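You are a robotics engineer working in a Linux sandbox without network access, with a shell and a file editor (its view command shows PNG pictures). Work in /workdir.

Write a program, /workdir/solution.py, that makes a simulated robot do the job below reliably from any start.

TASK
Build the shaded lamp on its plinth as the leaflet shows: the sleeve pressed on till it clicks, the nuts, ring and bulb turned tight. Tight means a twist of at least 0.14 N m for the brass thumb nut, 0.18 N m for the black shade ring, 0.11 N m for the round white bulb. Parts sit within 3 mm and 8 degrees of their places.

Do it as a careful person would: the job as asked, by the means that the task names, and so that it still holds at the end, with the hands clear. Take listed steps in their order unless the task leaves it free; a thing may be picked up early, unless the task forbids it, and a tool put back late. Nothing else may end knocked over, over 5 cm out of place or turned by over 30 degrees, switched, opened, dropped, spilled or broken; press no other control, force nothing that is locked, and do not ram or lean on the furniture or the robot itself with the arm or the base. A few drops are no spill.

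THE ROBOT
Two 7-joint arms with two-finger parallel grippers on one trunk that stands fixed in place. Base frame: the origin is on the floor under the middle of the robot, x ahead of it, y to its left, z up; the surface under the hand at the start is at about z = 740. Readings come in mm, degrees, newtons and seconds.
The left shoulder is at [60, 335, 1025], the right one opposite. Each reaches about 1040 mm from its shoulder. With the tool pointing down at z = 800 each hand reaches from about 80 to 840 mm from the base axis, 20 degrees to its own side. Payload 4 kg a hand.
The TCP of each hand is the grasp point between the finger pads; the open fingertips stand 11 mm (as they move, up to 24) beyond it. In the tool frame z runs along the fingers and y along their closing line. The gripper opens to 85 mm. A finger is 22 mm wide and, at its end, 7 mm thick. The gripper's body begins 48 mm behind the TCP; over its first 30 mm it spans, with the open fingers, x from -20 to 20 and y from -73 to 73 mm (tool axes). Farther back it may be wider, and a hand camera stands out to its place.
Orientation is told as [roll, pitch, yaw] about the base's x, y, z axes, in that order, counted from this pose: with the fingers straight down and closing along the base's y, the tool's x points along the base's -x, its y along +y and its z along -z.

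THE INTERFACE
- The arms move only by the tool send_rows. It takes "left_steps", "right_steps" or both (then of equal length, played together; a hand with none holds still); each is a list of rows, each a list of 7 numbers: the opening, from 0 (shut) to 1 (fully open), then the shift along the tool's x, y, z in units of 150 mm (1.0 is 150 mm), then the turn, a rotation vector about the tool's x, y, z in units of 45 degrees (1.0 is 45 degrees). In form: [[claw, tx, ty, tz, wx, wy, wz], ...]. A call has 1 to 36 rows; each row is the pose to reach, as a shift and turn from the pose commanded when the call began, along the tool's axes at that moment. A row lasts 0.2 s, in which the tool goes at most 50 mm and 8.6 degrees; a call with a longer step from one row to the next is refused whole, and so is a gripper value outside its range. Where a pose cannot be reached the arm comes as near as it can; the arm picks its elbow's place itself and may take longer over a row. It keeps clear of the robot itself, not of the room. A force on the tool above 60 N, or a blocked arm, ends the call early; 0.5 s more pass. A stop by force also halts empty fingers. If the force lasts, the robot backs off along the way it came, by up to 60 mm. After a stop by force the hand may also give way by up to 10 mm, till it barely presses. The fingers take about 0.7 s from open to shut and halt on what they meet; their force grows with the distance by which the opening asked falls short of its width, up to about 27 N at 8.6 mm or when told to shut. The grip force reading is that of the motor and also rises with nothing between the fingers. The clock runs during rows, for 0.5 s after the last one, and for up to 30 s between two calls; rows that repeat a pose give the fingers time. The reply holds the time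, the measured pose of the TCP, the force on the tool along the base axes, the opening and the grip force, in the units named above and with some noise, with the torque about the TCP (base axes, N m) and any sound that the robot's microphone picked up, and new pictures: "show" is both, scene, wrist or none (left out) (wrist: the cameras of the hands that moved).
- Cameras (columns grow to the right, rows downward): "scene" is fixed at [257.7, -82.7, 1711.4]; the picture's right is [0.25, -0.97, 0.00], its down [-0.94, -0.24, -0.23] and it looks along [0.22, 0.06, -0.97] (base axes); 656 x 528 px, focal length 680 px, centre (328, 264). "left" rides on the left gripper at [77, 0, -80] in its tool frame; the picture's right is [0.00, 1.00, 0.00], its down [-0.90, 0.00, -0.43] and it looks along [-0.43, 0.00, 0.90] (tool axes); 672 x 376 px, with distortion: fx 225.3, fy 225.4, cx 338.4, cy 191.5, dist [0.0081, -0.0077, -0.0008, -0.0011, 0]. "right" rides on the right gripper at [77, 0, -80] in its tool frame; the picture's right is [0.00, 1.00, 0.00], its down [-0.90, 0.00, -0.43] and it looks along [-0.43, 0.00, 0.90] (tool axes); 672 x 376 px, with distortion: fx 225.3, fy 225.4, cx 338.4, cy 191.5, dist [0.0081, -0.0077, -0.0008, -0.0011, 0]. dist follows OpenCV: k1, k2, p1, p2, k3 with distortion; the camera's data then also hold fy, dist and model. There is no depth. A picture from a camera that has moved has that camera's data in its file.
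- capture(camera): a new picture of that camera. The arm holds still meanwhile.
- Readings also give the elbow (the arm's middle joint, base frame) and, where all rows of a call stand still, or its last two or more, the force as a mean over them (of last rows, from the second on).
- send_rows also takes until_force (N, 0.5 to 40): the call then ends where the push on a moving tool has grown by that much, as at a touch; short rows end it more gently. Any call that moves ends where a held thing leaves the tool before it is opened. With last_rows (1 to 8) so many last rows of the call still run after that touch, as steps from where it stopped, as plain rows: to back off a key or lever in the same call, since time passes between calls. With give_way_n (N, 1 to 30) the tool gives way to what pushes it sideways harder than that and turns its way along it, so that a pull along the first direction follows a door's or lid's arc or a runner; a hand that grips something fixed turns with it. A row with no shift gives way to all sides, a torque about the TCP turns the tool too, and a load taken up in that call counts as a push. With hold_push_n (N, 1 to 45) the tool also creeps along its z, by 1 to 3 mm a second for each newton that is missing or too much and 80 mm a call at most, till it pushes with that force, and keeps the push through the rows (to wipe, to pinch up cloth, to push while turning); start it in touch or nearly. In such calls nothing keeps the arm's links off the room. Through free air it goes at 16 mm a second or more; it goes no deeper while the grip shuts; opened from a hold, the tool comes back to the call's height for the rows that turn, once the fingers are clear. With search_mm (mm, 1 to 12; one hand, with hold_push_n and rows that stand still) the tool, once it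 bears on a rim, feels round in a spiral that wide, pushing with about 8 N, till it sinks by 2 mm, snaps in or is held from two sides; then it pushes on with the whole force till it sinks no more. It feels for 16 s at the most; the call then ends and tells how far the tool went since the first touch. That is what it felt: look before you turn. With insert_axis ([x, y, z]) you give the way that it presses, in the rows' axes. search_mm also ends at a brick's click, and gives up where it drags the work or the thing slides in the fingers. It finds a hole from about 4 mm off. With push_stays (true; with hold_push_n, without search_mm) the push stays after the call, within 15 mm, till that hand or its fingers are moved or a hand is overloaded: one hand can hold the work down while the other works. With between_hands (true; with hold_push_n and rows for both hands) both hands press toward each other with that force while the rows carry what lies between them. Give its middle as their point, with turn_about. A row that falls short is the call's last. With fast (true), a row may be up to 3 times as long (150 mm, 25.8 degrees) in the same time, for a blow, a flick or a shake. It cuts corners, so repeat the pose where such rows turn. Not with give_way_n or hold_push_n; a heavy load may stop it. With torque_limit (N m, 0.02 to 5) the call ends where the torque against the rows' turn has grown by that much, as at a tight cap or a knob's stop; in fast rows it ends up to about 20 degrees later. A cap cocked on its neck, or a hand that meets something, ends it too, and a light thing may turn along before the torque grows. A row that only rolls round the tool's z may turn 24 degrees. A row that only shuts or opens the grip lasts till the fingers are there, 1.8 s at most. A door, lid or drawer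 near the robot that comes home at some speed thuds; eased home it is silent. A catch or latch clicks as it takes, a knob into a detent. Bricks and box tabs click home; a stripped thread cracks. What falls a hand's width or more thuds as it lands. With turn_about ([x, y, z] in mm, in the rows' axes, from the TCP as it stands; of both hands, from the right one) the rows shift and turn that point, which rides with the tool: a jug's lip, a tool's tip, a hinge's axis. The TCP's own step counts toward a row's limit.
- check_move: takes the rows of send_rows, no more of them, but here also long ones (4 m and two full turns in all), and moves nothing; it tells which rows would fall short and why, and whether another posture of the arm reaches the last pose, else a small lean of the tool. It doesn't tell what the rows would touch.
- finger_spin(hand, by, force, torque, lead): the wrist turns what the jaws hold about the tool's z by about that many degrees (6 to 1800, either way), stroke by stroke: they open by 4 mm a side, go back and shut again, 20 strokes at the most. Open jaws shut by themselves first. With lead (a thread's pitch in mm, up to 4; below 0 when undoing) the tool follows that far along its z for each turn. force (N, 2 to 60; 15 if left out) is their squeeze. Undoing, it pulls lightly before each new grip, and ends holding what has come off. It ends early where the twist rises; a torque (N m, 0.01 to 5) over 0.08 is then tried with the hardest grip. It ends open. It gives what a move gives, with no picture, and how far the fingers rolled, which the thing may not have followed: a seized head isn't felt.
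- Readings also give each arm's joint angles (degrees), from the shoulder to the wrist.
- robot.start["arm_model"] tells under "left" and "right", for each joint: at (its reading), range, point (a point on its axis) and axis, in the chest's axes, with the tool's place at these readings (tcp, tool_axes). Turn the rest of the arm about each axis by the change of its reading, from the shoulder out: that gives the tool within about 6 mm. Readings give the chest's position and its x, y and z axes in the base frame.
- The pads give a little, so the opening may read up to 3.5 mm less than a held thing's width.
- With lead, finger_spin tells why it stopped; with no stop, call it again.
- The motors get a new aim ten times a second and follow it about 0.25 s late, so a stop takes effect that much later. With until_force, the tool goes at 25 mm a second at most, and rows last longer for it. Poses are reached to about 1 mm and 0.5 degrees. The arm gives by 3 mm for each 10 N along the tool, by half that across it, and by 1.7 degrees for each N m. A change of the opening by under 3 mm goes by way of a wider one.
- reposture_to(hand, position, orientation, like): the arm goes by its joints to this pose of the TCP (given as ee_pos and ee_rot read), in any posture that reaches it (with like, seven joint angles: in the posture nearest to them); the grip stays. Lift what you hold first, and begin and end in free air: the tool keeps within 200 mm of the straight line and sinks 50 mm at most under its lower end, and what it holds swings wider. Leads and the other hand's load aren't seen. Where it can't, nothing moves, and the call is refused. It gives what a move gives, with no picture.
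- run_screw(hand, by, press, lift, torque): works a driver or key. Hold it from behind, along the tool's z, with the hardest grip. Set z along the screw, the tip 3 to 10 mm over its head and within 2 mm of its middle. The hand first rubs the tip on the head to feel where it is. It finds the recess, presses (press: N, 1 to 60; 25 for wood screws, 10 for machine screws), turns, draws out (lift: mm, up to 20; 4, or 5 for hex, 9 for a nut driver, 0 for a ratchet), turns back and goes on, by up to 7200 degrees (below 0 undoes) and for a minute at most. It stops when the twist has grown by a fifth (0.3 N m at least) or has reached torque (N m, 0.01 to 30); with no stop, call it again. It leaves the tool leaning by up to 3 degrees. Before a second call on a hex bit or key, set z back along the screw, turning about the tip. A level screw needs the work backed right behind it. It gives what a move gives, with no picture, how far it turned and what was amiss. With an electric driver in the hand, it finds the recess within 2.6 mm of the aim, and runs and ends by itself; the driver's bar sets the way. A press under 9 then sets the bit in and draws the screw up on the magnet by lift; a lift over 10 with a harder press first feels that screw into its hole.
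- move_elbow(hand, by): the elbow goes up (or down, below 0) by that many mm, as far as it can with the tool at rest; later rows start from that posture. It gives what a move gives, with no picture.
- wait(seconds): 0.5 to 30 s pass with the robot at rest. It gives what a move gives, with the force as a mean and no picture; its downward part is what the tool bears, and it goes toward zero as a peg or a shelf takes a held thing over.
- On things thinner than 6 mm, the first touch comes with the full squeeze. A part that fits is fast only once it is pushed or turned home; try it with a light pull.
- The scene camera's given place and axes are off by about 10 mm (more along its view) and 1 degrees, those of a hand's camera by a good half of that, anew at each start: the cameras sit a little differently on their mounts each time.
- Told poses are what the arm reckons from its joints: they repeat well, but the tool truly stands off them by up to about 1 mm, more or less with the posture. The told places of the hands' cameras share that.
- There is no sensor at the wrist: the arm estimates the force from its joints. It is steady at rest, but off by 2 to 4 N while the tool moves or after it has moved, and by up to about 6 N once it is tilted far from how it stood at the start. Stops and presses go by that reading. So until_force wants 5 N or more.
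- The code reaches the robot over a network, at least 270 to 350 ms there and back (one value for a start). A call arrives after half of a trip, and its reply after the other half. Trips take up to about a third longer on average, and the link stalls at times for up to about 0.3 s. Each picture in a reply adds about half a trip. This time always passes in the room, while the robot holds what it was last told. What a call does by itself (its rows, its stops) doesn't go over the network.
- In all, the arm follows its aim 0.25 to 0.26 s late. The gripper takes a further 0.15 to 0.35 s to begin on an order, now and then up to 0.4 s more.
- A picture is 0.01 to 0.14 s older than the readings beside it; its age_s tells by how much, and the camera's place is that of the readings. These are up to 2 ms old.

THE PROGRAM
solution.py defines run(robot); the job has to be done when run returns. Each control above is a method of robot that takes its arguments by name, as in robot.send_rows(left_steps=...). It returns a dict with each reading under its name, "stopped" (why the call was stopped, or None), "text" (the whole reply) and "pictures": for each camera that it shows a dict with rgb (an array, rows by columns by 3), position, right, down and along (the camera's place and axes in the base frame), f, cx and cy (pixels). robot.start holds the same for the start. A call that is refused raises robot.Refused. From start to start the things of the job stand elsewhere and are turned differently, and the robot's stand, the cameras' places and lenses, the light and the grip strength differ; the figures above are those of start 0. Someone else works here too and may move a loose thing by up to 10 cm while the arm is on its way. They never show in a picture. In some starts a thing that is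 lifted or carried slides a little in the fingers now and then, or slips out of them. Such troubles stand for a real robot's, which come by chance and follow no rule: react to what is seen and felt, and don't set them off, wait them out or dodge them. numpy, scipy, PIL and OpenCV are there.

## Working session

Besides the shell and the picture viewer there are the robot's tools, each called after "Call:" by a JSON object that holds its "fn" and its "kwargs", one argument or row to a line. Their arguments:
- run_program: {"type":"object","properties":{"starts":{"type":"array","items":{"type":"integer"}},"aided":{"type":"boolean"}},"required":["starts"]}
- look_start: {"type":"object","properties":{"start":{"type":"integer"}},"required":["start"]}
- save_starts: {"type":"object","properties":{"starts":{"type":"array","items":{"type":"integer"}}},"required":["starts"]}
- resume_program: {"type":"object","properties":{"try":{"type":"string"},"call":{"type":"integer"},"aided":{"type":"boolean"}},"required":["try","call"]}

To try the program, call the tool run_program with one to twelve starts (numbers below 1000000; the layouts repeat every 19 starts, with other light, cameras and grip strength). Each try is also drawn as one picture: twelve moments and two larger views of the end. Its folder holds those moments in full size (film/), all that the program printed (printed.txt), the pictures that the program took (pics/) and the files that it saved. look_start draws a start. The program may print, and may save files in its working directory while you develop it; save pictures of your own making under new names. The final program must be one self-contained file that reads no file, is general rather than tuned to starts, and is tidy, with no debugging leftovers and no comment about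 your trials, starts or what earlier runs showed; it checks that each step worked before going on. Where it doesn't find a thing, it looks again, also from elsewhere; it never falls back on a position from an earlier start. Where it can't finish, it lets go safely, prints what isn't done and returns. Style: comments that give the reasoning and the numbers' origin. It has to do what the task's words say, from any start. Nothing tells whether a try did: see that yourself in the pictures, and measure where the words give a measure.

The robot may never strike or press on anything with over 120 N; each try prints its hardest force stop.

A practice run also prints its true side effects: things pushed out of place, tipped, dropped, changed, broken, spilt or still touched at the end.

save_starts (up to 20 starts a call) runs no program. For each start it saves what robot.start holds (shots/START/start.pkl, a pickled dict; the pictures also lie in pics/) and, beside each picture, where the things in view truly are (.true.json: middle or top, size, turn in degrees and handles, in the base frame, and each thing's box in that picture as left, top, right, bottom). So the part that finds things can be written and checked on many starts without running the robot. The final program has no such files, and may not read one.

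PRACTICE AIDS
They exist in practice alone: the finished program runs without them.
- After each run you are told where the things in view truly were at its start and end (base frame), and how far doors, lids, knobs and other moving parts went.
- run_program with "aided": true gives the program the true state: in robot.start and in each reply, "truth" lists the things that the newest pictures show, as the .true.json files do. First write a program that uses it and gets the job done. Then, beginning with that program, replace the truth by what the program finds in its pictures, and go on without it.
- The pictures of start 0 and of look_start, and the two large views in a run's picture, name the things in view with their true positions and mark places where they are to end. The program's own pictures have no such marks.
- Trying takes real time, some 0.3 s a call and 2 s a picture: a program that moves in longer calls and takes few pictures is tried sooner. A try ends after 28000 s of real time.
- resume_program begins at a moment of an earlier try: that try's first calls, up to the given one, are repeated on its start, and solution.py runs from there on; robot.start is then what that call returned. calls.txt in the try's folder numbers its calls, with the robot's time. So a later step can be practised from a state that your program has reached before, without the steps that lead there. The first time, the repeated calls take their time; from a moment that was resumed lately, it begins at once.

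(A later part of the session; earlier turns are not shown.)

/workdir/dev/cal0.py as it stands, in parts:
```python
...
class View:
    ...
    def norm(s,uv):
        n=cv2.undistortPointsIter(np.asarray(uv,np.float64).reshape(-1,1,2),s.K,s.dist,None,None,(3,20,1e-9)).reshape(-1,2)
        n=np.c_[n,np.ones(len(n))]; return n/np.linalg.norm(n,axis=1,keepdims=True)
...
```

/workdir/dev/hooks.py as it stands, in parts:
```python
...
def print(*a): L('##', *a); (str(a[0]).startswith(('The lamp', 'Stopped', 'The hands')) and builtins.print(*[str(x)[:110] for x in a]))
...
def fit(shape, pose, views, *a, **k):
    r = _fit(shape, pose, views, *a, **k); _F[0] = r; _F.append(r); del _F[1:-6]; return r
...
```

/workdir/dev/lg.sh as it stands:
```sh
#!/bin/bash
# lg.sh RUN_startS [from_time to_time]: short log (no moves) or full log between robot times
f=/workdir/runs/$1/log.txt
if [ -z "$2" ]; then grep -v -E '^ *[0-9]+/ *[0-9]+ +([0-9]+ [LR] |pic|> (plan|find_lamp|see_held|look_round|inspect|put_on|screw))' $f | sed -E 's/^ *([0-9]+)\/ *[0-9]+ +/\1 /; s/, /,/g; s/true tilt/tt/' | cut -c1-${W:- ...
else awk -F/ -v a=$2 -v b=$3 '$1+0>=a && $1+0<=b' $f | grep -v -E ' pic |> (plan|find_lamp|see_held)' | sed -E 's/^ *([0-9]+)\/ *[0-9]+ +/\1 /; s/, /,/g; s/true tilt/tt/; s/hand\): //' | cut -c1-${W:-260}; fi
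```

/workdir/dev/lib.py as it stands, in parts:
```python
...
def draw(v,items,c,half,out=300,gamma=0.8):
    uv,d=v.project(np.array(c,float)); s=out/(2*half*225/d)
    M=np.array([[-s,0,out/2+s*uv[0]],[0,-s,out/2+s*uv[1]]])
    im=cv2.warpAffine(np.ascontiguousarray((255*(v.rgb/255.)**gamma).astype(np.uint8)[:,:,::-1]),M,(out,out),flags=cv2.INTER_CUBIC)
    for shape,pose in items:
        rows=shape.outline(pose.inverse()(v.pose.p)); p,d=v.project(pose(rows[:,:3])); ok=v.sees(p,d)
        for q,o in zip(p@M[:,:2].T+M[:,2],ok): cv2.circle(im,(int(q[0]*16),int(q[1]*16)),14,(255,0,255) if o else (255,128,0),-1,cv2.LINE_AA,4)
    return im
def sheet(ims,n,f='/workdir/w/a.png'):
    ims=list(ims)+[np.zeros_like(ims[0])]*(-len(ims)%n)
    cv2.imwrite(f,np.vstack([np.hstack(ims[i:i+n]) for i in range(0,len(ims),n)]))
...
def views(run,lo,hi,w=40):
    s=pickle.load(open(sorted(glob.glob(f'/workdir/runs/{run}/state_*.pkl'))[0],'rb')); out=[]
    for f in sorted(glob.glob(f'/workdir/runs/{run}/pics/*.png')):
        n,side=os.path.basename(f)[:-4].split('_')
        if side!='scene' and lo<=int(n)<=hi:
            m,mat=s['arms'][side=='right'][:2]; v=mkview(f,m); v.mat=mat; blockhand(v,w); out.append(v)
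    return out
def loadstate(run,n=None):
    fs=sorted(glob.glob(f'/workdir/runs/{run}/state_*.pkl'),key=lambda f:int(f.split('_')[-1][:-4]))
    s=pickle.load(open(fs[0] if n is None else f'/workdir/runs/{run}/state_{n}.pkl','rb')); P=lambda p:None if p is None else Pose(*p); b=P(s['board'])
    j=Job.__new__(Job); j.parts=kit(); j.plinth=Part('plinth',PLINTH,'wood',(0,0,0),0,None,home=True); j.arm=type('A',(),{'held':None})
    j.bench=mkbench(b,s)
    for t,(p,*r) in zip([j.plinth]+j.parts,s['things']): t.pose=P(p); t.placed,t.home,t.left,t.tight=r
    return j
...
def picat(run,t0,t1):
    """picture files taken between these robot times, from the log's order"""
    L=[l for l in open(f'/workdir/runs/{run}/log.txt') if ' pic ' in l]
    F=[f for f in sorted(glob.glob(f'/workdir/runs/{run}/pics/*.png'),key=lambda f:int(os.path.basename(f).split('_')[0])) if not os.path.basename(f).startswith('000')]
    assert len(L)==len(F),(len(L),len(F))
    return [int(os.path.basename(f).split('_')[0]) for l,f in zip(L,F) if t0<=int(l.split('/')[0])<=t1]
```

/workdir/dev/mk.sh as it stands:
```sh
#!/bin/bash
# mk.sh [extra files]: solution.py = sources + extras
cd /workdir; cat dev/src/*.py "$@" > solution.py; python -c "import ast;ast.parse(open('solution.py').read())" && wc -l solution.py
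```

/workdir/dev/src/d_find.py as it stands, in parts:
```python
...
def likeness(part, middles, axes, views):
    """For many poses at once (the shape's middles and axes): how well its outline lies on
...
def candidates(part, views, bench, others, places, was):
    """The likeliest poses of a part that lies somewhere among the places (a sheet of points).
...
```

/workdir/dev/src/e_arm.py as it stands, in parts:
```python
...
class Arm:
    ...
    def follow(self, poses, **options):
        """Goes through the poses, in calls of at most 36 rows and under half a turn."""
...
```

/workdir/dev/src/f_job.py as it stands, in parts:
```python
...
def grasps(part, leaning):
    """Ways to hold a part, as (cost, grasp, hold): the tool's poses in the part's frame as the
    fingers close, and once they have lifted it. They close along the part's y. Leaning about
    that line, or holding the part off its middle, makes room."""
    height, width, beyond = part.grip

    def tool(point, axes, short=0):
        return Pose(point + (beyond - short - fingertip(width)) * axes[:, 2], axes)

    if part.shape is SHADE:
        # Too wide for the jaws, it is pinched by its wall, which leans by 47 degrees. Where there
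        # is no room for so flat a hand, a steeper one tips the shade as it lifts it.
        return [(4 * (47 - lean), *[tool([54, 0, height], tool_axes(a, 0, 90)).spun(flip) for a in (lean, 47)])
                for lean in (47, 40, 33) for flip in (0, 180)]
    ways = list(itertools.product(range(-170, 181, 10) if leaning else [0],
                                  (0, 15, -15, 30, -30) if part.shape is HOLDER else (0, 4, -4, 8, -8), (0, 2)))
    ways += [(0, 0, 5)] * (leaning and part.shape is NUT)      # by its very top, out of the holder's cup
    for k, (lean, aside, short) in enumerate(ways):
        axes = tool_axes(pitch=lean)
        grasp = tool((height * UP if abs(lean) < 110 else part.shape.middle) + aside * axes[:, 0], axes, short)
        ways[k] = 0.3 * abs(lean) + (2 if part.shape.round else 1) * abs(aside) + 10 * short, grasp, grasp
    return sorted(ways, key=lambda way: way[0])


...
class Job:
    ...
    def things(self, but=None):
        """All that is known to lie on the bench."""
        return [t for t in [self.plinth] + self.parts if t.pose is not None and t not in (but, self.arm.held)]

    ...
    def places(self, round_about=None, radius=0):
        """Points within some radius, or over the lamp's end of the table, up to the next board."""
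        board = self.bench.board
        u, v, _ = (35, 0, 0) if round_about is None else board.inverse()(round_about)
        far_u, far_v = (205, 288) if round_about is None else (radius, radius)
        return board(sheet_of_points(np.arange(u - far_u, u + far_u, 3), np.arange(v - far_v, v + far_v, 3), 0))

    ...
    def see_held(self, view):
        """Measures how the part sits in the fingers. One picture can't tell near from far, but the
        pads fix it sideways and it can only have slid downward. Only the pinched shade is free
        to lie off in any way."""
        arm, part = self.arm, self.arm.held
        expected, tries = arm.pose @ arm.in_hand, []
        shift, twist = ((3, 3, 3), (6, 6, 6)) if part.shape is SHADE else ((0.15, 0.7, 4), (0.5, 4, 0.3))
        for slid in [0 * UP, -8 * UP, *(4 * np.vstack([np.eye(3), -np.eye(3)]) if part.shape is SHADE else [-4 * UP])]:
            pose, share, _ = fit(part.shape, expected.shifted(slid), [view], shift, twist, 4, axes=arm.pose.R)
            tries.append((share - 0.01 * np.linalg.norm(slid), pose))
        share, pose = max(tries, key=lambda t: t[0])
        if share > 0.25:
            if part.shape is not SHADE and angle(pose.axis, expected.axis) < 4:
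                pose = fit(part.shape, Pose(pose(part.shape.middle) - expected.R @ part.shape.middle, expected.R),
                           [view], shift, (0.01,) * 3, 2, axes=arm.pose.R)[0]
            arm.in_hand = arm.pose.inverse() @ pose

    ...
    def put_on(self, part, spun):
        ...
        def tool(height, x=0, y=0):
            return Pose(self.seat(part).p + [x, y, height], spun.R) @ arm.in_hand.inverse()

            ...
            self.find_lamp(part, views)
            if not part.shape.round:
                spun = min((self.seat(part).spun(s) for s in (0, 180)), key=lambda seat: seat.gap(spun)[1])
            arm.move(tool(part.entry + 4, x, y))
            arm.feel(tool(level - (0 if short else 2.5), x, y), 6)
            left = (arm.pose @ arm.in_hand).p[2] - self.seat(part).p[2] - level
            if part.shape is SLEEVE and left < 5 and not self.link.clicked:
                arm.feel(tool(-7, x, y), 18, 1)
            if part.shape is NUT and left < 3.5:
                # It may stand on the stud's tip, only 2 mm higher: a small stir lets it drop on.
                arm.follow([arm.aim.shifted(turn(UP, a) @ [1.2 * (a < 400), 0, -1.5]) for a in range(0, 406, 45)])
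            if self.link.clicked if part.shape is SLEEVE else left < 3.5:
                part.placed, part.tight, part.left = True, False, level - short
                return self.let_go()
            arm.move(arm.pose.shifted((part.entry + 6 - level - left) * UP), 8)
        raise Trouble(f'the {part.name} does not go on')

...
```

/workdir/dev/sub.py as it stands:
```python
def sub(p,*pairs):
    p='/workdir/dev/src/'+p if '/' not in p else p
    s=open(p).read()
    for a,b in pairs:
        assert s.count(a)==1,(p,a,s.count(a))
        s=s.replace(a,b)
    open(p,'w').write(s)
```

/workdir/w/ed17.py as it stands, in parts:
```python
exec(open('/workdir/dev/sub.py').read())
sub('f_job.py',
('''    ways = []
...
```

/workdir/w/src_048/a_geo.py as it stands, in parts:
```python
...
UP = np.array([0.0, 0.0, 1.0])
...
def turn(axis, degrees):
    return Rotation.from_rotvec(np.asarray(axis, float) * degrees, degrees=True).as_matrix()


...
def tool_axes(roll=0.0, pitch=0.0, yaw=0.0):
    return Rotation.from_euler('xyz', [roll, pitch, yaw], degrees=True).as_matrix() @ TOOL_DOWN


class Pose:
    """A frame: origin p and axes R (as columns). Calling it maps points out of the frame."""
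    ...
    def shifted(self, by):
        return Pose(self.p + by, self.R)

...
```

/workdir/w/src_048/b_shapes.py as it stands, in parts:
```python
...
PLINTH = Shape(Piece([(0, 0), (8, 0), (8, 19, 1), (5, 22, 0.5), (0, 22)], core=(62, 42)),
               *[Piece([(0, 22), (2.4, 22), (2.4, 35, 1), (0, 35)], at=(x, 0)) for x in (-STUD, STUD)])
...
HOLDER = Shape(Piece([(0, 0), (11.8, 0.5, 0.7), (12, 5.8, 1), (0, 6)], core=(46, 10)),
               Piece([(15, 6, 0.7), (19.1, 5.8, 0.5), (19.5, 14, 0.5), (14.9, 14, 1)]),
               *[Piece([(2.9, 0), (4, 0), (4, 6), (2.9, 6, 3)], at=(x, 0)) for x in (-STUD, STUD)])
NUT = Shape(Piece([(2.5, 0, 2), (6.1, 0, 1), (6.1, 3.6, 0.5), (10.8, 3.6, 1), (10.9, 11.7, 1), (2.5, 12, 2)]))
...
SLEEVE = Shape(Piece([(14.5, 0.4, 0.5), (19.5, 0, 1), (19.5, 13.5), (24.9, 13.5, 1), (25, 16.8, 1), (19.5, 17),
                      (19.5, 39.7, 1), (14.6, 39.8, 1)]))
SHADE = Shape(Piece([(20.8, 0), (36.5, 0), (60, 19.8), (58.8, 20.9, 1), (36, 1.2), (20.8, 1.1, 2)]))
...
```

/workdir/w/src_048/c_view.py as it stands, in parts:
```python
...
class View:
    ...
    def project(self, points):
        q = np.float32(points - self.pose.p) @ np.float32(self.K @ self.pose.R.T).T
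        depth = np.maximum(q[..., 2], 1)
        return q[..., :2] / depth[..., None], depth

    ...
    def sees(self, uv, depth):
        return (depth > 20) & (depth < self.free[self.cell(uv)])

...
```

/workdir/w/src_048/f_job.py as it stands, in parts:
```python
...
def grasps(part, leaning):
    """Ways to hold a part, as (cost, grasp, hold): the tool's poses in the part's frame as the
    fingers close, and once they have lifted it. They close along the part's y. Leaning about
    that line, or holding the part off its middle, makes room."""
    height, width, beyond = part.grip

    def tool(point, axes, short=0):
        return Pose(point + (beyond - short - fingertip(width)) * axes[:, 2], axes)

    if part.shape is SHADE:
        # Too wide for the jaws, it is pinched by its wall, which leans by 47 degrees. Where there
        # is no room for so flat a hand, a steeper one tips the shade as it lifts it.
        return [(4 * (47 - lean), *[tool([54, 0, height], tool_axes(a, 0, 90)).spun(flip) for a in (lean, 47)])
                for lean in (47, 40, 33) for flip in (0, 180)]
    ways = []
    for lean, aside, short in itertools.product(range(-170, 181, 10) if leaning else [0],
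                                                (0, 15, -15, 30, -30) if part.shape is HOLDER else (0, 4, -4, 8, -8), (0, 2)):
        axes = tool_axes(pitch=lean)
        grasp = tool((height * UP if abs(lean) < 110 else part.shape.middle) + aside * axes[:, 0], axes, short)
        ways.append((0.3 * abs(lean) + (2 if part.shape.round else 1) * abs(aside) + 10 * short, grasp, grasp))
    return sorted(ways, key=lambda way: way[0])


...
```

```bash
cd /workdir && cat > w/nutput2.py <<'E'
import re,glob,sys,numpy as np
V=r'\[([-\d., ]+)\]'
def vec(s): return np.array([float(x) for x in s.split(',')])
R=[]
for f in sorted(sum((glob.glob(f'runs/{r}_*/log.txt') for r in sys.argv[1:]),[])):
    L=open(f).read().split('\n')
    for i,l in enumerate(L):
        if '> put_on thumb nut' not in l: continue
        for m in L[:i][::-1]:
            g=re.search(r'\d+ ([LR]) (\d+) (f\d+)? ?'+V+' '+V+' F '+V,m)
            if g: pick=vec(g[4]); break
        for m in L[:i][::-1]:
            g=re.search(r'locate thumb nut.* '+V+r' tilt (\d+) \| err '+V,m)
            if g: z0=vec(g[1])[2]; tl=int(g[2]); break
        mv=None;last=None
        for m in L[i+1:i+60]:
            g=re.search(r'see_held moved '+V,m)
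            if g: mv=vec(g[1])[2]
            g=re.search(r'\d+ ([LR]) (\d+) (f\d+)? ?'+V+' '+V+' F '+V,m)
            if g and g[3]:
                p=vec(g[4]); R.append((p[2]-pick[2]+z0,-mv,np.hypot(*(p-last)[:2]),vec(g[6])[2],'TOUCH' in m or 'asked' in m,f[5:17],tl)); break
            if g: last=vec(g[4])
            if ' ! ' in m: break
for r in sorted(R): print('%.1f seen %.1f lat %.1f F %.1f'%(r[0],r[0]+r[1],r[2],r[3]),*r[4:])
a=np.array([r[:2] for r in R if r[0]<792.3]); print(a[:,0].std(),(a[:,0]+a[:,1]).std(),(a[:,0]+a[:,1]/2).std())
E
python w/nutput2.py 033 045 047 048 | awk 'NR<=12 || NR>55' ; dev/lg.sh 049_start6008 214 253 | cut -c1-220;  dev/lg.sh 049_start6008 413 447 | cut -c1-220
```

```text
788.5 seen 787.6 lat 1.5 F -2.8 False 048_start224 5
789.6 seen 789.6 lat 0.6 F 2.3 False 045_start178 0
789.7 seen 788.1 lat 0.6 F -1.3 False 033_start164 0
790.0 seen 790.0 lat 0.2 F 3.4 False 045_start183 0
790.1 seen 788.9 lat 1.1 F 2.4 False 045_start173 0
790.1 seen 789.6 lat 0.6 F 1.2 True 045_start189 0
790.1 seen 790.2 lat 1.0 F 4.2 False 045_start189 0
790.2 seen 790.2 lat 0.4 F 4.9 False 045_start183 0
790.3 seen 791.1 lat 1.1 F 1.1 True 045_start172 0
790.4 seen 789.7 lat 0.2 F 4.4 False 048_start226 0
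790.4 seen 789.8 lat 0.7 F 3.7 False 033_start164 0
790.4 seen 790.9 lat 0.5 F 5.9 False 045_start188 0
790.8 seen 791.0 lat 0.6 F 2.3 False 048_start222 0
790.8 seen 791.1 lat 0.5 F 4.3 True 045_start176 0
790.8 seen 791.8 lat 0.4 F 2.7 True 047_start195 0
790.8 seen 792.1 lat 0.3 F 2.6 True 033_start161 11
790.8 seen 790.0 lat 0.9 F 4.9 False 047_start196 0
790.8 seen 790.4 lat 0.5 F 4.2 False 047_start200 0
790.8 seen 790.7 lat 0.3 F 2.7 False 047_start203 0
790.8 seen 791.1 lat 0.4 F 3.6 False 047_start204 0
790.8 seen 791.1 lat 0.4 F -1.8 True 048_start213 0
790.9 seen 790.2 lat 0.8 F 4.4 False 033_start165 0
790.9 seen 790.6 lat 1.1 F 4.3 False 033_start159 0
790.9 seen 791.5 lat 0.6 F 0.7 True 048_start210 0
790.9 seen 791.0 lat 0.4 F 2.1 False 047_start195 0
791.0 seen 790.7 lat 0.2 F 5.1 False 033_start161 0
791.0 seen 790.0 lat 0.6 F 6.5 False 047_start196 0
791.0 seen 790.6 lat 0.2 F 2.6 True 033_start170 0
791.0 seen 791.0 lat 1.0 F 3.5 False 033_start169 0
791.0 seen 791.1 lat 0.6 F 2.4 False 048_start227 0
791.0 seen 791.1 lat 0.8 F 3.3 False 033_start166 0
791.0 seen 791.8 lat 0.3 F 1.7 True 047_start204 0
791.1 seen 790.7 lat 0.4 F 1.4 True 047_start201 0
791.1 seen 791.0 lat 1.2 F 2.0 False 048_start224 0
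791.2 seen 791.7 lat 0.3 F 0.6 True 045_start178 0
791.3 seen 791.3 lat 0.1 F 3.0 True 045_start176 0
791.3 seen 791.6 lat 0.2 F 5.1 False 047_start199 10
791.4 seen 790.9 lat 0.2 F 2.6 False 033_start153 0
791.4 seen 791.2 lat 0.6 F -0.5 True 033_start167 0
791.4 seen 792.2 lat 0.1 F 5.5 False 033_start166 0
791.5 seen 791.3 lat 0.6 F 1.8 True 033_start169 0
791.5 seen 791.9 lat 0.8 F 2.7 True 033_start157 0
791.6 seen 790.7 lat 0.7 F 3.7 False 045_start187 0
791.6 seen 791.7 lat 0.3 F 5.6 False 045_start179 0
791.7 seen 792.1 lat 0.6 F 2.1 True 033_start170 0
792.0 seen 791.8 lat 0.4 F 1.2 True 045_start174 0
792.1 seen 792.0 lat 0.9 F 2.8 False 048_start218 8
793.3 seen 792.8 lat 0.2 F 4.3 False 048_start206 0
793.6 seen 790.8 lat 0.4 F 4.7 False 045_start175 0
794.2 seen 791.1 lat 0.9 F 3.2 False 033_start156 0
794.5 seen 792.2 lat 1.1 F 0.9 True 045_start187 0
0.485530129006261 0.8030835634456304 0.5958138432450708
214 102 R 2  [365.7,-19.4,852.4] [0.1,0.0,-89.8] F [0.0,0.9,0.7] Tz 0.12 w 85.1 0.0 j [46,29]  
214 locate thumb nut (87,87) [366.2,-22.6,761.8] tilt 91 | err [1.2,0.4,-0.2] tt 90 0.8s
214 SEEN thumb nut [-9.0,-83.1,21.9] 91
214 > pick_up thumb nut
226 104 R 14  [377.6,-439.9,1060.8] [0.0,-0.2,-70.3] F [-0.2,-0.2,0.4] Tz -0.03 w 85.1 0.0 j [76,128]  
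226 off [-2.4,0.1,0.8]
226 < plan left final False lean 60 grasp [-17.9,0.0,23.0] open 40 picktilt 31 posture [146.3,53.5,-3.3,385.1] -> [320.2,93.9,753.5] tilt 15 posture [0.0,87.5,-51.6,539.2]
228 106 L 1  [380.2,440.3,1059.5] [-0.2,0.2,69.8] F [0.2,-1.0,0.9] Tz -0.1 w 40.0 0.1 j [76,126]  
233 107 L 15  [321.0,2.6,850.1] [-0.3,30.6,-179.0] F [0.4,-1.3,1.2] Tz 0.24 w 40.0 0.0 j [36,-128]  
233 off [0.5,0.2,-1.7]
236 109 L 3  [322.4,-88.7,825.5] [-0.3,30.5,-178.6] F [-0.3,0.2,0.9] Tz 0.03 w 40.0 0.1 j [42,-123]  
238 111 L 2  [320.5,-23.4,826.7] [0.2,30.6,-178.6] F [1.4,-1.5,0.8] Tz 0.02 w 40.0 0.0 j [35,-131]  
238 locate thumb nut (87,87) [365.8,-23.0,763.0] tilt 94 | err [0.8,-0.0,1.0] tt 90 0.8s
238 < plan left final False lean 50 grasp [-22.8,0.0,16.7] open 40 picktilt 46 posture [139.4,73.3,-10.5,440.1] -> [321.5,96.3,757.4] tilt 15 posture [50.8,50.1,-49.9,453.8]
247 114 L 3  [316.6,-41.0,822.5] [-20.4,41.9,168.5] F [1.5,-1.0,0.1] Tz 0.19 w 40.0 0.0 j [57,-127]  
251 115 L 14 f9 [349.1,-30.6,791.6] [-19.8,41.7,169.2] F [1.4,-0.7,0.0] Tz 0.28 w 40.0 0.0 j [51,-130] row 14 (left TOUCH; cmd now lies on the row's line,as far along as the tool got 
252 116 L 2  [315.3,-41.1,822.9] [-20.2,42.1,168.6] F [0.9,-1.4,-0.4] Tz 0.11 w 40.0 0.1 j [56,-128]  
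252 ! pick_up the fingers met something on the way to the thumb nut
252 XX the fingers met something on the way to the thumb nut
252 > recover
253 117 L 1  [315.8,-41.0,822.5] [-20.3,42.0,168.6] F [0.5,-1.1,-0.2] Tz 0.16 w 40.0 0.0 j [56,-128]  
253 > straighten
413 204 R 2  [361.5,4.3,848.1] [0.2,-0.1,-180.0] F [0.6,-0.8,-0.4] Tz 0.06 w 85.1 0.0 j [46,-47]  
413 locate thumb nut (87,87) [360.9,4.4,758.0] tilt 0 | err [-0.1,-0.6,0.0] tt 0 1.0s
413 SEEN thumb nut [-14.4,-56.1,18.1] 0
413 > pick_up thumb nut
413 < plan right final False lean 0 grasp [8.0,0.0,29.0] open 30 picktilt 0 posture [-98.1,42.3,-32.1,454.5] -> [370.2,170.5,752.1] tilt 0 posture [-108.8,58.2,-47.8,596.3]
425 207 R 1  [361.0,4.8,848.4] [-0.1,-0.1,-180.0] F [0.0,-0.1,0.2] Tz 0.16 w 29.9 0.1 j [45,-47]  
426 208 R 2  [370.7,68.8,835.6] [0.1,-0.2,164.8] F [-0.1,0.5,-0.9] Tz 0.14 w 29.9 0.0 j [50,-63]  
428 210 R 4  [336.0,-55.6,836.4] [-0.2,-0.2,164.9] F [0.2,1.3,1.2] Tz 0.17 w 29.9 0.0 j [37,-55]  
430 212 R 2  [353.2,7.2,835.6] [0.1,-0.1,164.9] F [-0.8,0.7,-0.9] Tz 0.02 w 29.9 0.1 j [43,-60]  
430 locate thumb nut (87,87) [362.5,4.5,758.5] tilt 6 | err [1.5,-0.5,0.5] tt 0 0.8s
430 locate thumb nut (87,87) [365.8,-30.5,761.7] tilt 89 | err [0.8,-0.5,-0.3] tt 90 0.7s
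430 < plan right final False lean 0 grasp [0.0,0.0,34.0] open 30 picktilt 6 posture [-89.2,44.7,-29.6,451.0] -> [370.2,170.5,752.1] tilt 0 posture [-77.8,58.7,-48.3,597.0]
438 215 R 3  [354.6,8.3,841.7] [2.6,4.9,-177.3] F [-0.9,0.3,-0.9] Tz 0.16 w 29.9 0.0 j [42,-52]  
442 216 R 14 f9 [360.2,5.4,786.1] [2.6,4.9,-177.4] F [-0.1,0.2,-0.3] Tz 0.29 w 29.9 0.0 j [34,-52]  
443 217 R 1  [359.7,6.4,787.7] [2.1,5.2,-177.4] F [-1.3,0.5,3.8] Tz 0.1 w 0.0 23.1 j [33,-52]  
443 off [-0.3,0.8,1.3]
445 218 R 1  [360.0,5.5,786.4] [2.5,5.2,-177.4] F [0.4,-0.5,0.8] Tz 0.09 w 29.9 0.0 j [33,-52]  
446 219 R 3  [354.5,7.5,841.6] [2.4,5.2,-177.4] F [-0.9,-0.3,0.3] Tz -0.01 w 29.9 0.0 j [41,-52]  
446 ! pick_up the fingers closed to 0.0 mm on the thumb nut
446 XX the fingers closed to 0.0 mm on the thumb nut
446 > recover
447 220 R 1  [354.8,7.2,841.4] [2.5,5.2,-177.4] F [0.2,-0.3,-0.1] Tz 0.01 w 29.9 0.1 j [41,-52]  
447 > straighten
```

```bash
cd /workdir && cat > w/held.py <<'E'
import re,glob,sys,numpy as np,collections
from scipy.spatial.transform import Rotation
V=r'\[([-\d., ]+)\]'
def vec(s): return np.array([float(x) for x in s.split(',')])
R=collections.defaultdict(list)
for f in sorted(sum((glob.glob(f'runs/{r}_*/log.txt') for r in sys.argv[1:]),[])):
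    L=open(f).read().split('\n')
    for i,l in enumerate(L):
        if '> put_on ' not in l: continue
        name=l.split('put_on ')[1].strip(); rot=eh=None
        for m in L[i+1:i+40]:
            g=re.search(r'\d+ ([LR]) (\d+) (f\d+)? ?'+V+' '+V+' F '+V,m)
            if g: rot=vec(g[5])
            g=re.search(r'see_held moved '+V+r'.* \| err '+V,m)
            if g: mv,eh=vec(g[1]),vec(g[2])
            g=re.search(r'find_lamp (\S+) .* \| err '+V,m)
            if g and eh is not None:
                A=Rotation.from_euler('xyz',rot,degrees=True).as_matrix()@np.diag([-1,1,-1.])
                R[name].append([*mv,*((eh-vec(g[2]))@A)[:2],eh[2]]); break
            if ' ! ' in m: break
for n,a in R.items():
    a=np.array(a); b=a[abs(a[:,2])<1.8]
    k=np.polyfit(b[:,2],b[:,3],1)
    print(n,len(a),len(b),'dz sd %.2f'%b[:,2].std(),'rel x %.2f+-%.2f y %.2f+-%.2f'%(b[:,3].mean(),b[:,3].std(),b[:,4].mean(),b[:,4].std()),'slope %.2f resid %.2f'%(k[0],(b[:,3]-np.polyval(k,b[:,2])).std()),'z err %.2f -> %.2f'%(b[:,5].std(),(b[:,5]+b[:,2]).std()),'big',np.sort(a[abs(a[:,2])>=1.8,2]))
E
python w/held.py 033 045 047 048
```

```text
holder 49 44 dz sd 0.55 rel x -0.01+-0.54 y 0.02+-0.35 slope -0.14 resid 0.54 z err 0.55 -> 0.66 big [-2.1  2.2  4.   5.1  7.1]
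thumb nut 94 90 dz sd 0.56 rel x -0.37+-0.71 y 0.11+-0.41 slope -0.67 resid 0.61 z err 0.78 -> 0.59 big [-1.8  2.3  2.8  3.1]
insert 43 42 dz sd 0.73 rel x -0.09+-0.65 y 0.05+-0.49 slope -0.27 resid 0.62 z err 0.85 -> 0.77 big [-3.7]
sleeve 42 41 dz sd 0.60 rel x -0.14+-0.47 y 0.08+-0.53 slope -0.21 resid 0.45 z err 0.59 -> 0.63 big [-2.2]
shade 43 30 dz sd 0.72 rel x -0.75+-0.61 y 0.08+-0.75 slope -0.12 resid 0.61 z err 0.74 -> 0.67 big [-7.  -6.5 -5.9 -4.9 -4.7 -3.3 -2.6 -2.  -1.8 -1.8  1.8  2.6  5.2]
shade ring 42 41 dz sd 0.60 rel x -0.31+-0.85 y 0.34+-0.74 slope -0.18 resid 0.84 z err 0.48 -> 0.88 big [-2.]
bulb 42 38 dz sd 0.63 rel x -0.07+-3.84 y -0.82+-2.28 slope 0.79 resid 3.81 z err 2.92 -> 3.06 big [-4.2 -2.7 -2.2 -2. ]
```

```bash
cd /workdir && cat > w/ed18.py <<'E'
exec(open('/workdir/dev/sub.py').read())
sub('f_job.py',
('''    ways = list(itertools.product(range(-170, 181, 10) if leaning else [0],
                                  (0, 15, -15, 30, -30) if part.shape is HOLDER else (0, 4, -4, 8, -8), (0, 2)))
    ways += [(0, 0, 5)] * (leaning and part.shape is NUT)      # by its very top, out of the holder's cup
    for k, (lean, aside, short) in enumerate(ways):
        axes = tool_axes(pitch=lean)
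''','''    ways = []
    for lean, aside, short in itertools.product(range(-170, 181, 10) if leaning else [0],
                                                (0, 15, -15, 30, -30) if part.shape is HOLDER else (0, 4, -4, 8, -8), (0, 2)):
        axes = tool_axes(pitch=lean)
'''),
('''        ways[k] = 0.3 * abs(lean) + (2 if part.shape.round else 1) * abs(aside) + 10 * short, grasp, grasp
''','''        ways.append((0.3 * abs(lean) + (2 if part.shape.round else 1) * abs(aside) + 10 * short, grasp, grasp))
'''),
('''                pose = fit(part.shape, Pose(pose(part.shape.middle) - expected.R @ part.shape.middle, expected.R),
                           [view], shift, (0.01,) * 3, 2, axes=arm.pose.R)[0]
''','''                slid = pose(part.shape.middle) - expected(part.shape.middle)
                if part.shape is NUT and abs(slid[2]) < 1.8:    # it has not slid, but sits off the pads' middle
                    slid, shift = 0 * slid, (1, 0.7, 0.3)
                pose = fit(part.shape, expected.shifted(slid), [view], shift, (0.01,) * 3, 3, axes=arm.pose.R)[0]
'''),
('''            if part.shape is NUT and left < 3.5:
                # It may stand on the stud's tip, only 2 mm higher: a small stir lets it drop on.
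                arm.follow([arm.aim.shifted(turn(UP, a) @ [1.2 * (a < 400), 0, -1.5]) for a in range(0, 406, 45)])
            if self.link.clicked if part.shape is SLEEVE else left < 3.5:
''','''            on = self.link.clicked if part.shape is SLEEVE else left < 3.5
            if part.shape is NUT:   # on the stud's tip it stands only 2.6 mm higher, or slides off it
                on = left < (2 if x or y else 1.3) and math.hypot(*(arm.pose.p - tool(0, x, y).p)[:2]) < 4
            if on:
'''))
E
python w/ed18.py; sed -n '/def see_held/,/# ---/p' dev/src/f_job.py; W=200 dev/lg.sh 048_start222 | grep -v check | grep -B3 -A8 "NONE" | head -40; grep -l "holder does not go on\|shade does not go on" runs/04[578]_*/log.txt
```

```text
    def see_held(self, view):
        """Measures how the part sits in the fingers. One picture can't tell near from far, but the
        pads fix it sideways and it can only have slid downward. Only the pinched shade is free
        to lie off in any way."""
        arm, part = self.arm, self.arm.held
        expected, tries = arm.pose @ arm.in_hand, []
        shift, twist = ((3, 3, 3), (6, 6, 6)) if part.shape is SHADE else ((0.15, 0.7, 4), (0.5, 4, 0.3))
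        for slid in [0 * UP, -8 * UP, *(4 * np.vstack([np.eye(3), -np.eye(3)]) if part.shape is SHADE else [-4 * UP])]:
            pose, share, _ = fit(part.shape, expected.shifted(slid), [view], shift, twist, 4, axes=arm.pose.R)
            tries.append((share - 0.01 * np.linalg.norm(slid), pose))
        share, pose = max(tries, key=lambda t: t[0])
        if share > 0.25:
            if part.shape is not SHADE and angle(pose.axis, expected.axis) < 4:
                slid = pose(part.shape.middle) - expected(part.shape.middle)
                if part.shape is NUT and abs(slid[2]) < 1.8:    # it has not slid, but sits off the pads' middle
                    slid, shift = 0 * slid, (1, 0.7, 0.3)
                pose = fit(part.shape, expected.shifted(slid), [view], shift, (0.01,) * 3, 3, axes=arm.pose.R)[0]
            arm.in_hand = arm.pose.inverse() @ pose

    # ------------------------------------------------------------ planning
10 off [0.6,-1.4,0.4]
37 off [-1.0,0.7,-1.4]
54 locate shade (137,192) [544.3,-146.2,762.5] tilt 0 | err [0.3,-0.2,-0.5] tt 0 15.1s
54 locate holder (137,192) NONE 22.6s
54 locate bulb (137,192) [384.5,24.9,791.2] tilt 0 | err [0.5,-0.1,0.2] tt 0 19.5s
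54 locate shade ring (137,192) [350.9,-96.8,753.5] tilt 8 | err [1.9,0.2,-4.5] tt 25 17.6s
54 locate sleeve (137,192) [413.2,198.7,771.9] tilt 0 | err [0.2,-0.3,-0.1] tt 0 19.9s
54 locate insert (137,192) [382.1,124.6,761.0] tilt 0 | err [0.1,-0.4,0.0] tt 0 22.8s
54 locate thumb nut (137,192) [463.1,-36.8,758.0] tilt 0 | err [0.1,0.2,-0.0] tt 0 19.0s
54 locate thumb nut (137,192) [341.2,242.6,748.7] tilt 53 | err [0.2,-0.4,-1.3] tt 52 10.0s
111 off [-1.2,-1.0,-0.8]
130 locate holder (137,192) [585.5,280.2,759.0] tilt 0 | err [-0.5,-0.8,-0.0] tt 0 15.2s
runs/047_start195/log.txt
runs/047_start207/log.txt
```

```bash
cd /workdir && sed -i 's/shift, (0.01,) \* 3, 3, axes=arm.pose.R/shift, (0.01,) * 3, 2.5, axes=arm.pose.R/' dev/src/f_job.py && cat > w/h1.py <<'E'
exec(open('/workdir/dev/lib.py').read())
ims=[]
for run,c in (('048_start212',[581,285,759]),('048_start222',[586,281,759])):
    j=loadstate(run); P=picat(run,0,54); V=views(run,P[1],P[-1],85); part=j.parts[0]; part.pose=None
    others=[t for t in j.things() if t.shape in (PLINTH,SHADE)]
    C=candidates(part,V,j.bench,others,j.places(),None)
    for p in C: print(run,p(part.shape.middle).round(),round(p.tilt),np.ravel(likeness(part,p(part.shape.middle)[None],p.R[None],V)).round(2))
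    best=max((Pose([*c[:2],752],turn(UP,a)) for a in range(0,180,3)),key=lambda p:likeness(part,p(part.shape.middle)[None],p.R[None],V)[0][0])
    near=sorted((v for v in V if v.sees(*v.project(np.array(c)))),key=lambda v:np.linalg.norm(v.pose.p-c))[:6]
    pose,share,amount=fit(part.shape,best,near,(3,3,1),reach=3)
    print('true',np.ravel(likeness(part,pose(part.shape.middle)[None],pose.R[None],V)).round(2),share,amount,[round(np.linalg.norm(v.pose.p-c)) for v in near])
    ims+=[draw(v,[(part.shape,pose)],c,90,250) for v in near[:4]]
sheet(ims,4)
E
python w/h1.py
```

```text
048_start212 [580. 284. 761.] 1 [0.83 0.87 0.46]
048_start212 [334. -60. 754.] 15 [0.5  0.82 0.34]
048_start212 [620. -70. 790.] 55 [0.46 0.89 0.85]
048_start212 [335.  -3. 755.] 10 [0.44 0.76 0.29]
048_start212 [ 391. -209.  766.] 34 [0.39 0.69 0.37]
048_start212 [ 431. -209.  774.] 46 [0.39 0.48 0.36]
048_start212 [335.  83. 754.] 14 [0.38 0.85 0.41]
048_start212 [633.  24. 764.] 38 [0.38 0.87 0.89]
true [0.83 0.86 0.47] 0.5565556978933596 1888.2 [260, 265, 303, 310, 388, 394]
048_start222 [336. 173. 755.] 18 [0.46 0.83 0.33]
048_start222 [ 336. -178.  755.] 10 [0.45 0.79 0.26]
048_start222 [338. 182. 757.] 14 [0.44 0.76 0.25]
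048_start222 [574. 274. 780.] 23 [0.43 0.75 0.45]
048_start222 [336. 115. 754.] 13 [0.42 0.82 0.42]
048_start222 [581. 280. 767.] 12 [0.42 0.83 0.53]
048_start222 [334.  13. 753.] 15 [0.38 0.88 0.47]
048_start222 [ 423. -210.  764.] 30 [0.39 0.5  0.22]
true [0.81 0.87 0.53] 0.5482623067346918 2066.4 [278, 284, 308, 330, 405, 445]
```

View /workdir/w/a.png

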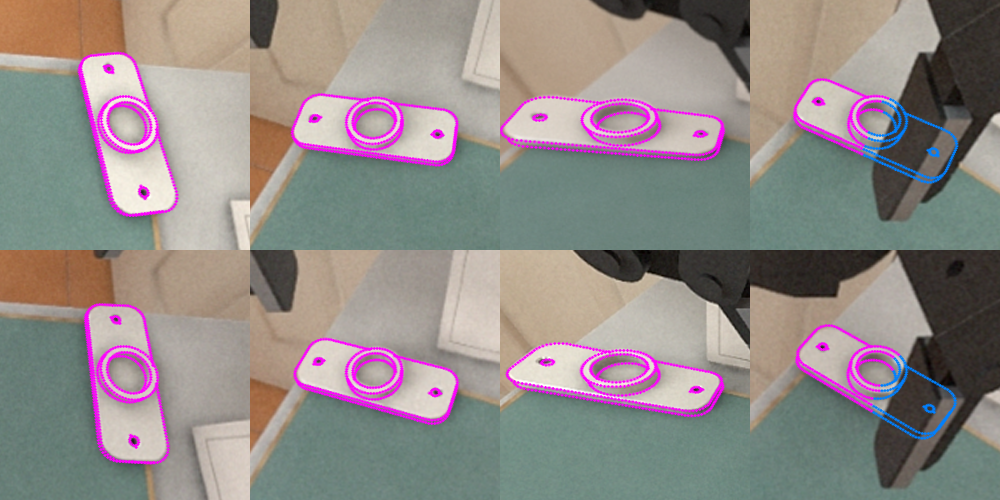

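```bash
cd /workdir && grep -l "holder does not go on" runs/04[578]_*/log.txt; for r in 047_start195 047_start207; do grep -q "holder does not go on" runs/$r/log.txt && W=200 dev/lg.sh $r | grep -v check | sed -n '/=== mount holder/,/holder is on/p' | head -70; done
```

```text
runs/047_start207/log.txt
54 === mount holder at call 34
54 > pick_up holder
54 < plan right final True lean 0 grasp [0.0,0.0,23.8] open 62 picktilt 0 posture [21.4,62.8,-51.7,631.0] -> [424.7,-40.3,774.9] tilt 0 posture [20.9,46.3,-36.4,476.0]
94 locate holder (87,87) NONE 2.0s
117 locate holder (120,192) NONE 4.1s
126 off [1.0,-1.0,-1.0]
132 off [0.7,-0.8,1.1]
145 locate holder (120,192) [399.8,124.3,759.0] tilt 0 | err [-0.2,-0.7,-0.0] tt 0 11.3s
145 < plan left final True lean 0 grasp [0.0,0.0,23.8] open 62 picktilt 0 posture [-19.6,37.2,-26.2,404.4] -> [424.7,-40.3,774.9] tilt 0 posture [-19.1,52.0,-42.1,530.1]
161 locate holder (87,87) [399.8,124.7,759.0] tilt 0 | err [-0.2,-0.3,-0.0] tt 0 2.2s
161 < plan left final True lean 0 grasp [0.0,0.0,23.8] open 62 picktilt 0 posture [-19.7,37.2,-26.2,404.2] -> [424.7,-40.3,774.9] tilt 0 posture [-19.1,52.0,-42.1,530.1]
178 < see_held moved [0.0,-0.3,7.1] 0.0deg shares [0.25,0.44,0.47,0.38] [425.6,-39.9,806.3] tilt 0 | err [0.6,-0.9,1.3] tt 3
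178 < find_lamp plinth moved [-0.5,-0.4,0.0] 0.19deg share 0.51 n 590 [424.1,-40.6,770.4] tilt 0 | err [-0.9,-0.6,1.4] tt 0
190 < see_held moved [-0.1,-0.1,0.2] 6.0deg shares [0.51,0.35,0.32,0.35] [424.3,-41.1,812.6] tilt 6 | err [0.3,-1.1,-0.4] tt 8
190 < find_lamp plinth moved [0.2,0.2,0.0] 0.05deg share 0.50 n 597 [424.3,-40.4,770.4] tilt 0 | err [-0.7,-1.4,1.4] tt 0
200 < see_held moved [-0.2,0.3,-0.6] 0.0deg shares [0.5,0.34,0.32,0.42] [424.2,-40.0,812.6] tilt 0 | err [0.2,-1.0,0.6] tt 3
200 < find_lamp plinth moved [0.1,0.4,0.0] 0.12deg share 0.62 n 571 [424.5,-40.0,770.4] tilt 0 | err [-0.5,-0.0,1.4] tt 0
212 < see_held moved [-0.1,0.3,0.4] 4.5deg shares [0.62,0.5,0.34,0.33] [423.9,-40.7,812.4] tilt 4 | err [-1.1,-1.7,0.4] tt 5
212 < find_lamp plinth moved [0.3,0.3,-0.0] 0.48deg share 0.60 n 572 [424.8,-39.7,770.4] tilt 0 | err [-1.2,-0.7,1.4] tt 0
224 < see_held moved [-0.2,-0.8,0.2] 0.0deg shares [0.28,0.24,0.28,0.27] [425.4,-38.8,812.5] tilt 0 | err [0.4,0.2,1.5] tt 6
224 < find_lamp plinth moved [0.4,0.2,-0.0] 0.07deg share 0.64 n 558 [425.2,-39.5,770.4] tilt 0 | err [-0.8,-0.5,1.4] tt 0
234 < see_held moved [0.1,-0.6,1.6] 0.0deg shares [0.29,0.27,0.25,0.26] [426.1,-39.3,812.0] tilt 0 | err [1.1,-0.3,0.0] tt 0
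234 < find_lamp plinth moved [0.1,-0.3,0.0] 0.02deg share 0.60 n 564 [425.3,-39.8,770.4] tilt 0 | err [-0.7,-0.8,1.4] tt 0
246 < see_held moved [-0.0,-0.5,0.1] 0.0deg shares [0.31,0.25,0.28,0.25] [425.4,-39.8,812.3] tilt 0 | err [0.4,-0.8,-0.7] tt 0
246 < find_lamp plinth moved [-0.3,0.2,0.0] 0.13deg share 0.58 n 556 [425.0,-39.6,770.4] tilt 0 | err [-1.0,-0.6,1.4] tt 0
257 < see_held moved [-0.0,-0.4,-0.1] 0.0deg shares [0.31,0.25,0.25,0.26] [425.3,-38.8,813.4] tilt 0 | err [1.3,0.2,-0.6] tt 0
257 < find_lamp plinth moved [0.3,0.3,0.0] 0.08deg share 0.64 n 556 [425.2,-39.4,770.4] tilt 0 | err [-0.8,-0.4,1.4] tt 0
268 < see_held moved [-0.0,-0.3,-0.1] 0.0deg shares [0.3,0.24,0.23,0.25] [424.7,-38.9,813.1] tilt 0 | err [1.7,0.1,-0.9] tt 0
268 < find_lamp plinth moved [-0.2,0.0,0.0] 0.02deg share 0.59 n 560 [425.0,-39.4,770.4] tilt 0 | err [-1.0,-0.4,1.4] tt 0
273 ! put_on the holder does not go on
273 ## The holder is not on yet: the holder does not go on.
273 > recover
273 > set_down
276 < see_held moved [-0.0,-0.2,0.0] 0.0deg shares [0.29,0.24,0.23,0.25] [400.0,124.7,778.3] tilt 0 | err [3.0,-0.3,-0.7] tt 1
283 > straighten
291 === mount holder at call 172
291 > pick_up holder
293 < plan right final True lean 0 grasp [0.0,0.0,23.8] open 62 picktilt 0 posture [12.6,55.2,-44.9,575.4] -> [425.0,-39.4,774.9] tilt 0 posture [21.4,46.4,-36.5,476.9]
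304 locate holder (87,87) [398.3,125.2,759.0] tilt 0 | err [0.3,1.2,-0.0] tt 0 2.0s
304 locate sleeve (87,87) NONE 0.7s
304 < plan right final True lean 0 grasp [0.0,0.0,23.8] open 62 picktilt 0 posture [17.9,54.9,-44.8,574.4] -> [425.0,-39.4,774.9] tilt 0 posture [21.4,46.4,-36.5,476.9]
322 < see_held moved [-0.0,0.7,-0.2] 0.0deg shares [0.46,0.3,0.22,0.46] [426.1,-39.3,813.4] tilt 0 | err [0.1,0.7,0.4] tt 0
322 < find_lamp plinth moved [1.2,1.0,-0.0] 0.16deg share 0.50 n 590 [426.2,-38.3,770.4] tilt 0 | err [0.2,0.7,1.4] tt 0
337 < find_lamp plinth moved [0.3,-0.5,-0.0] 0.10deg share 0.43 n 924 [426.6,-38.9,770.4] tilt 0 | err [0.6,0.1,1.4] tt 0
337 < inspect left -1.1 shares [0.5,0.5,0.48] [426.6,-38.9,780.7] tilt 0 | err [0.6,0.1,-0.3] tt 0
337 ## The holder is on.
```

```bash
cd /workdir && cp -r dev/src w/src_050 && dev/mk.sh dev/hooks.py
```

```text
1857 solution.py
```

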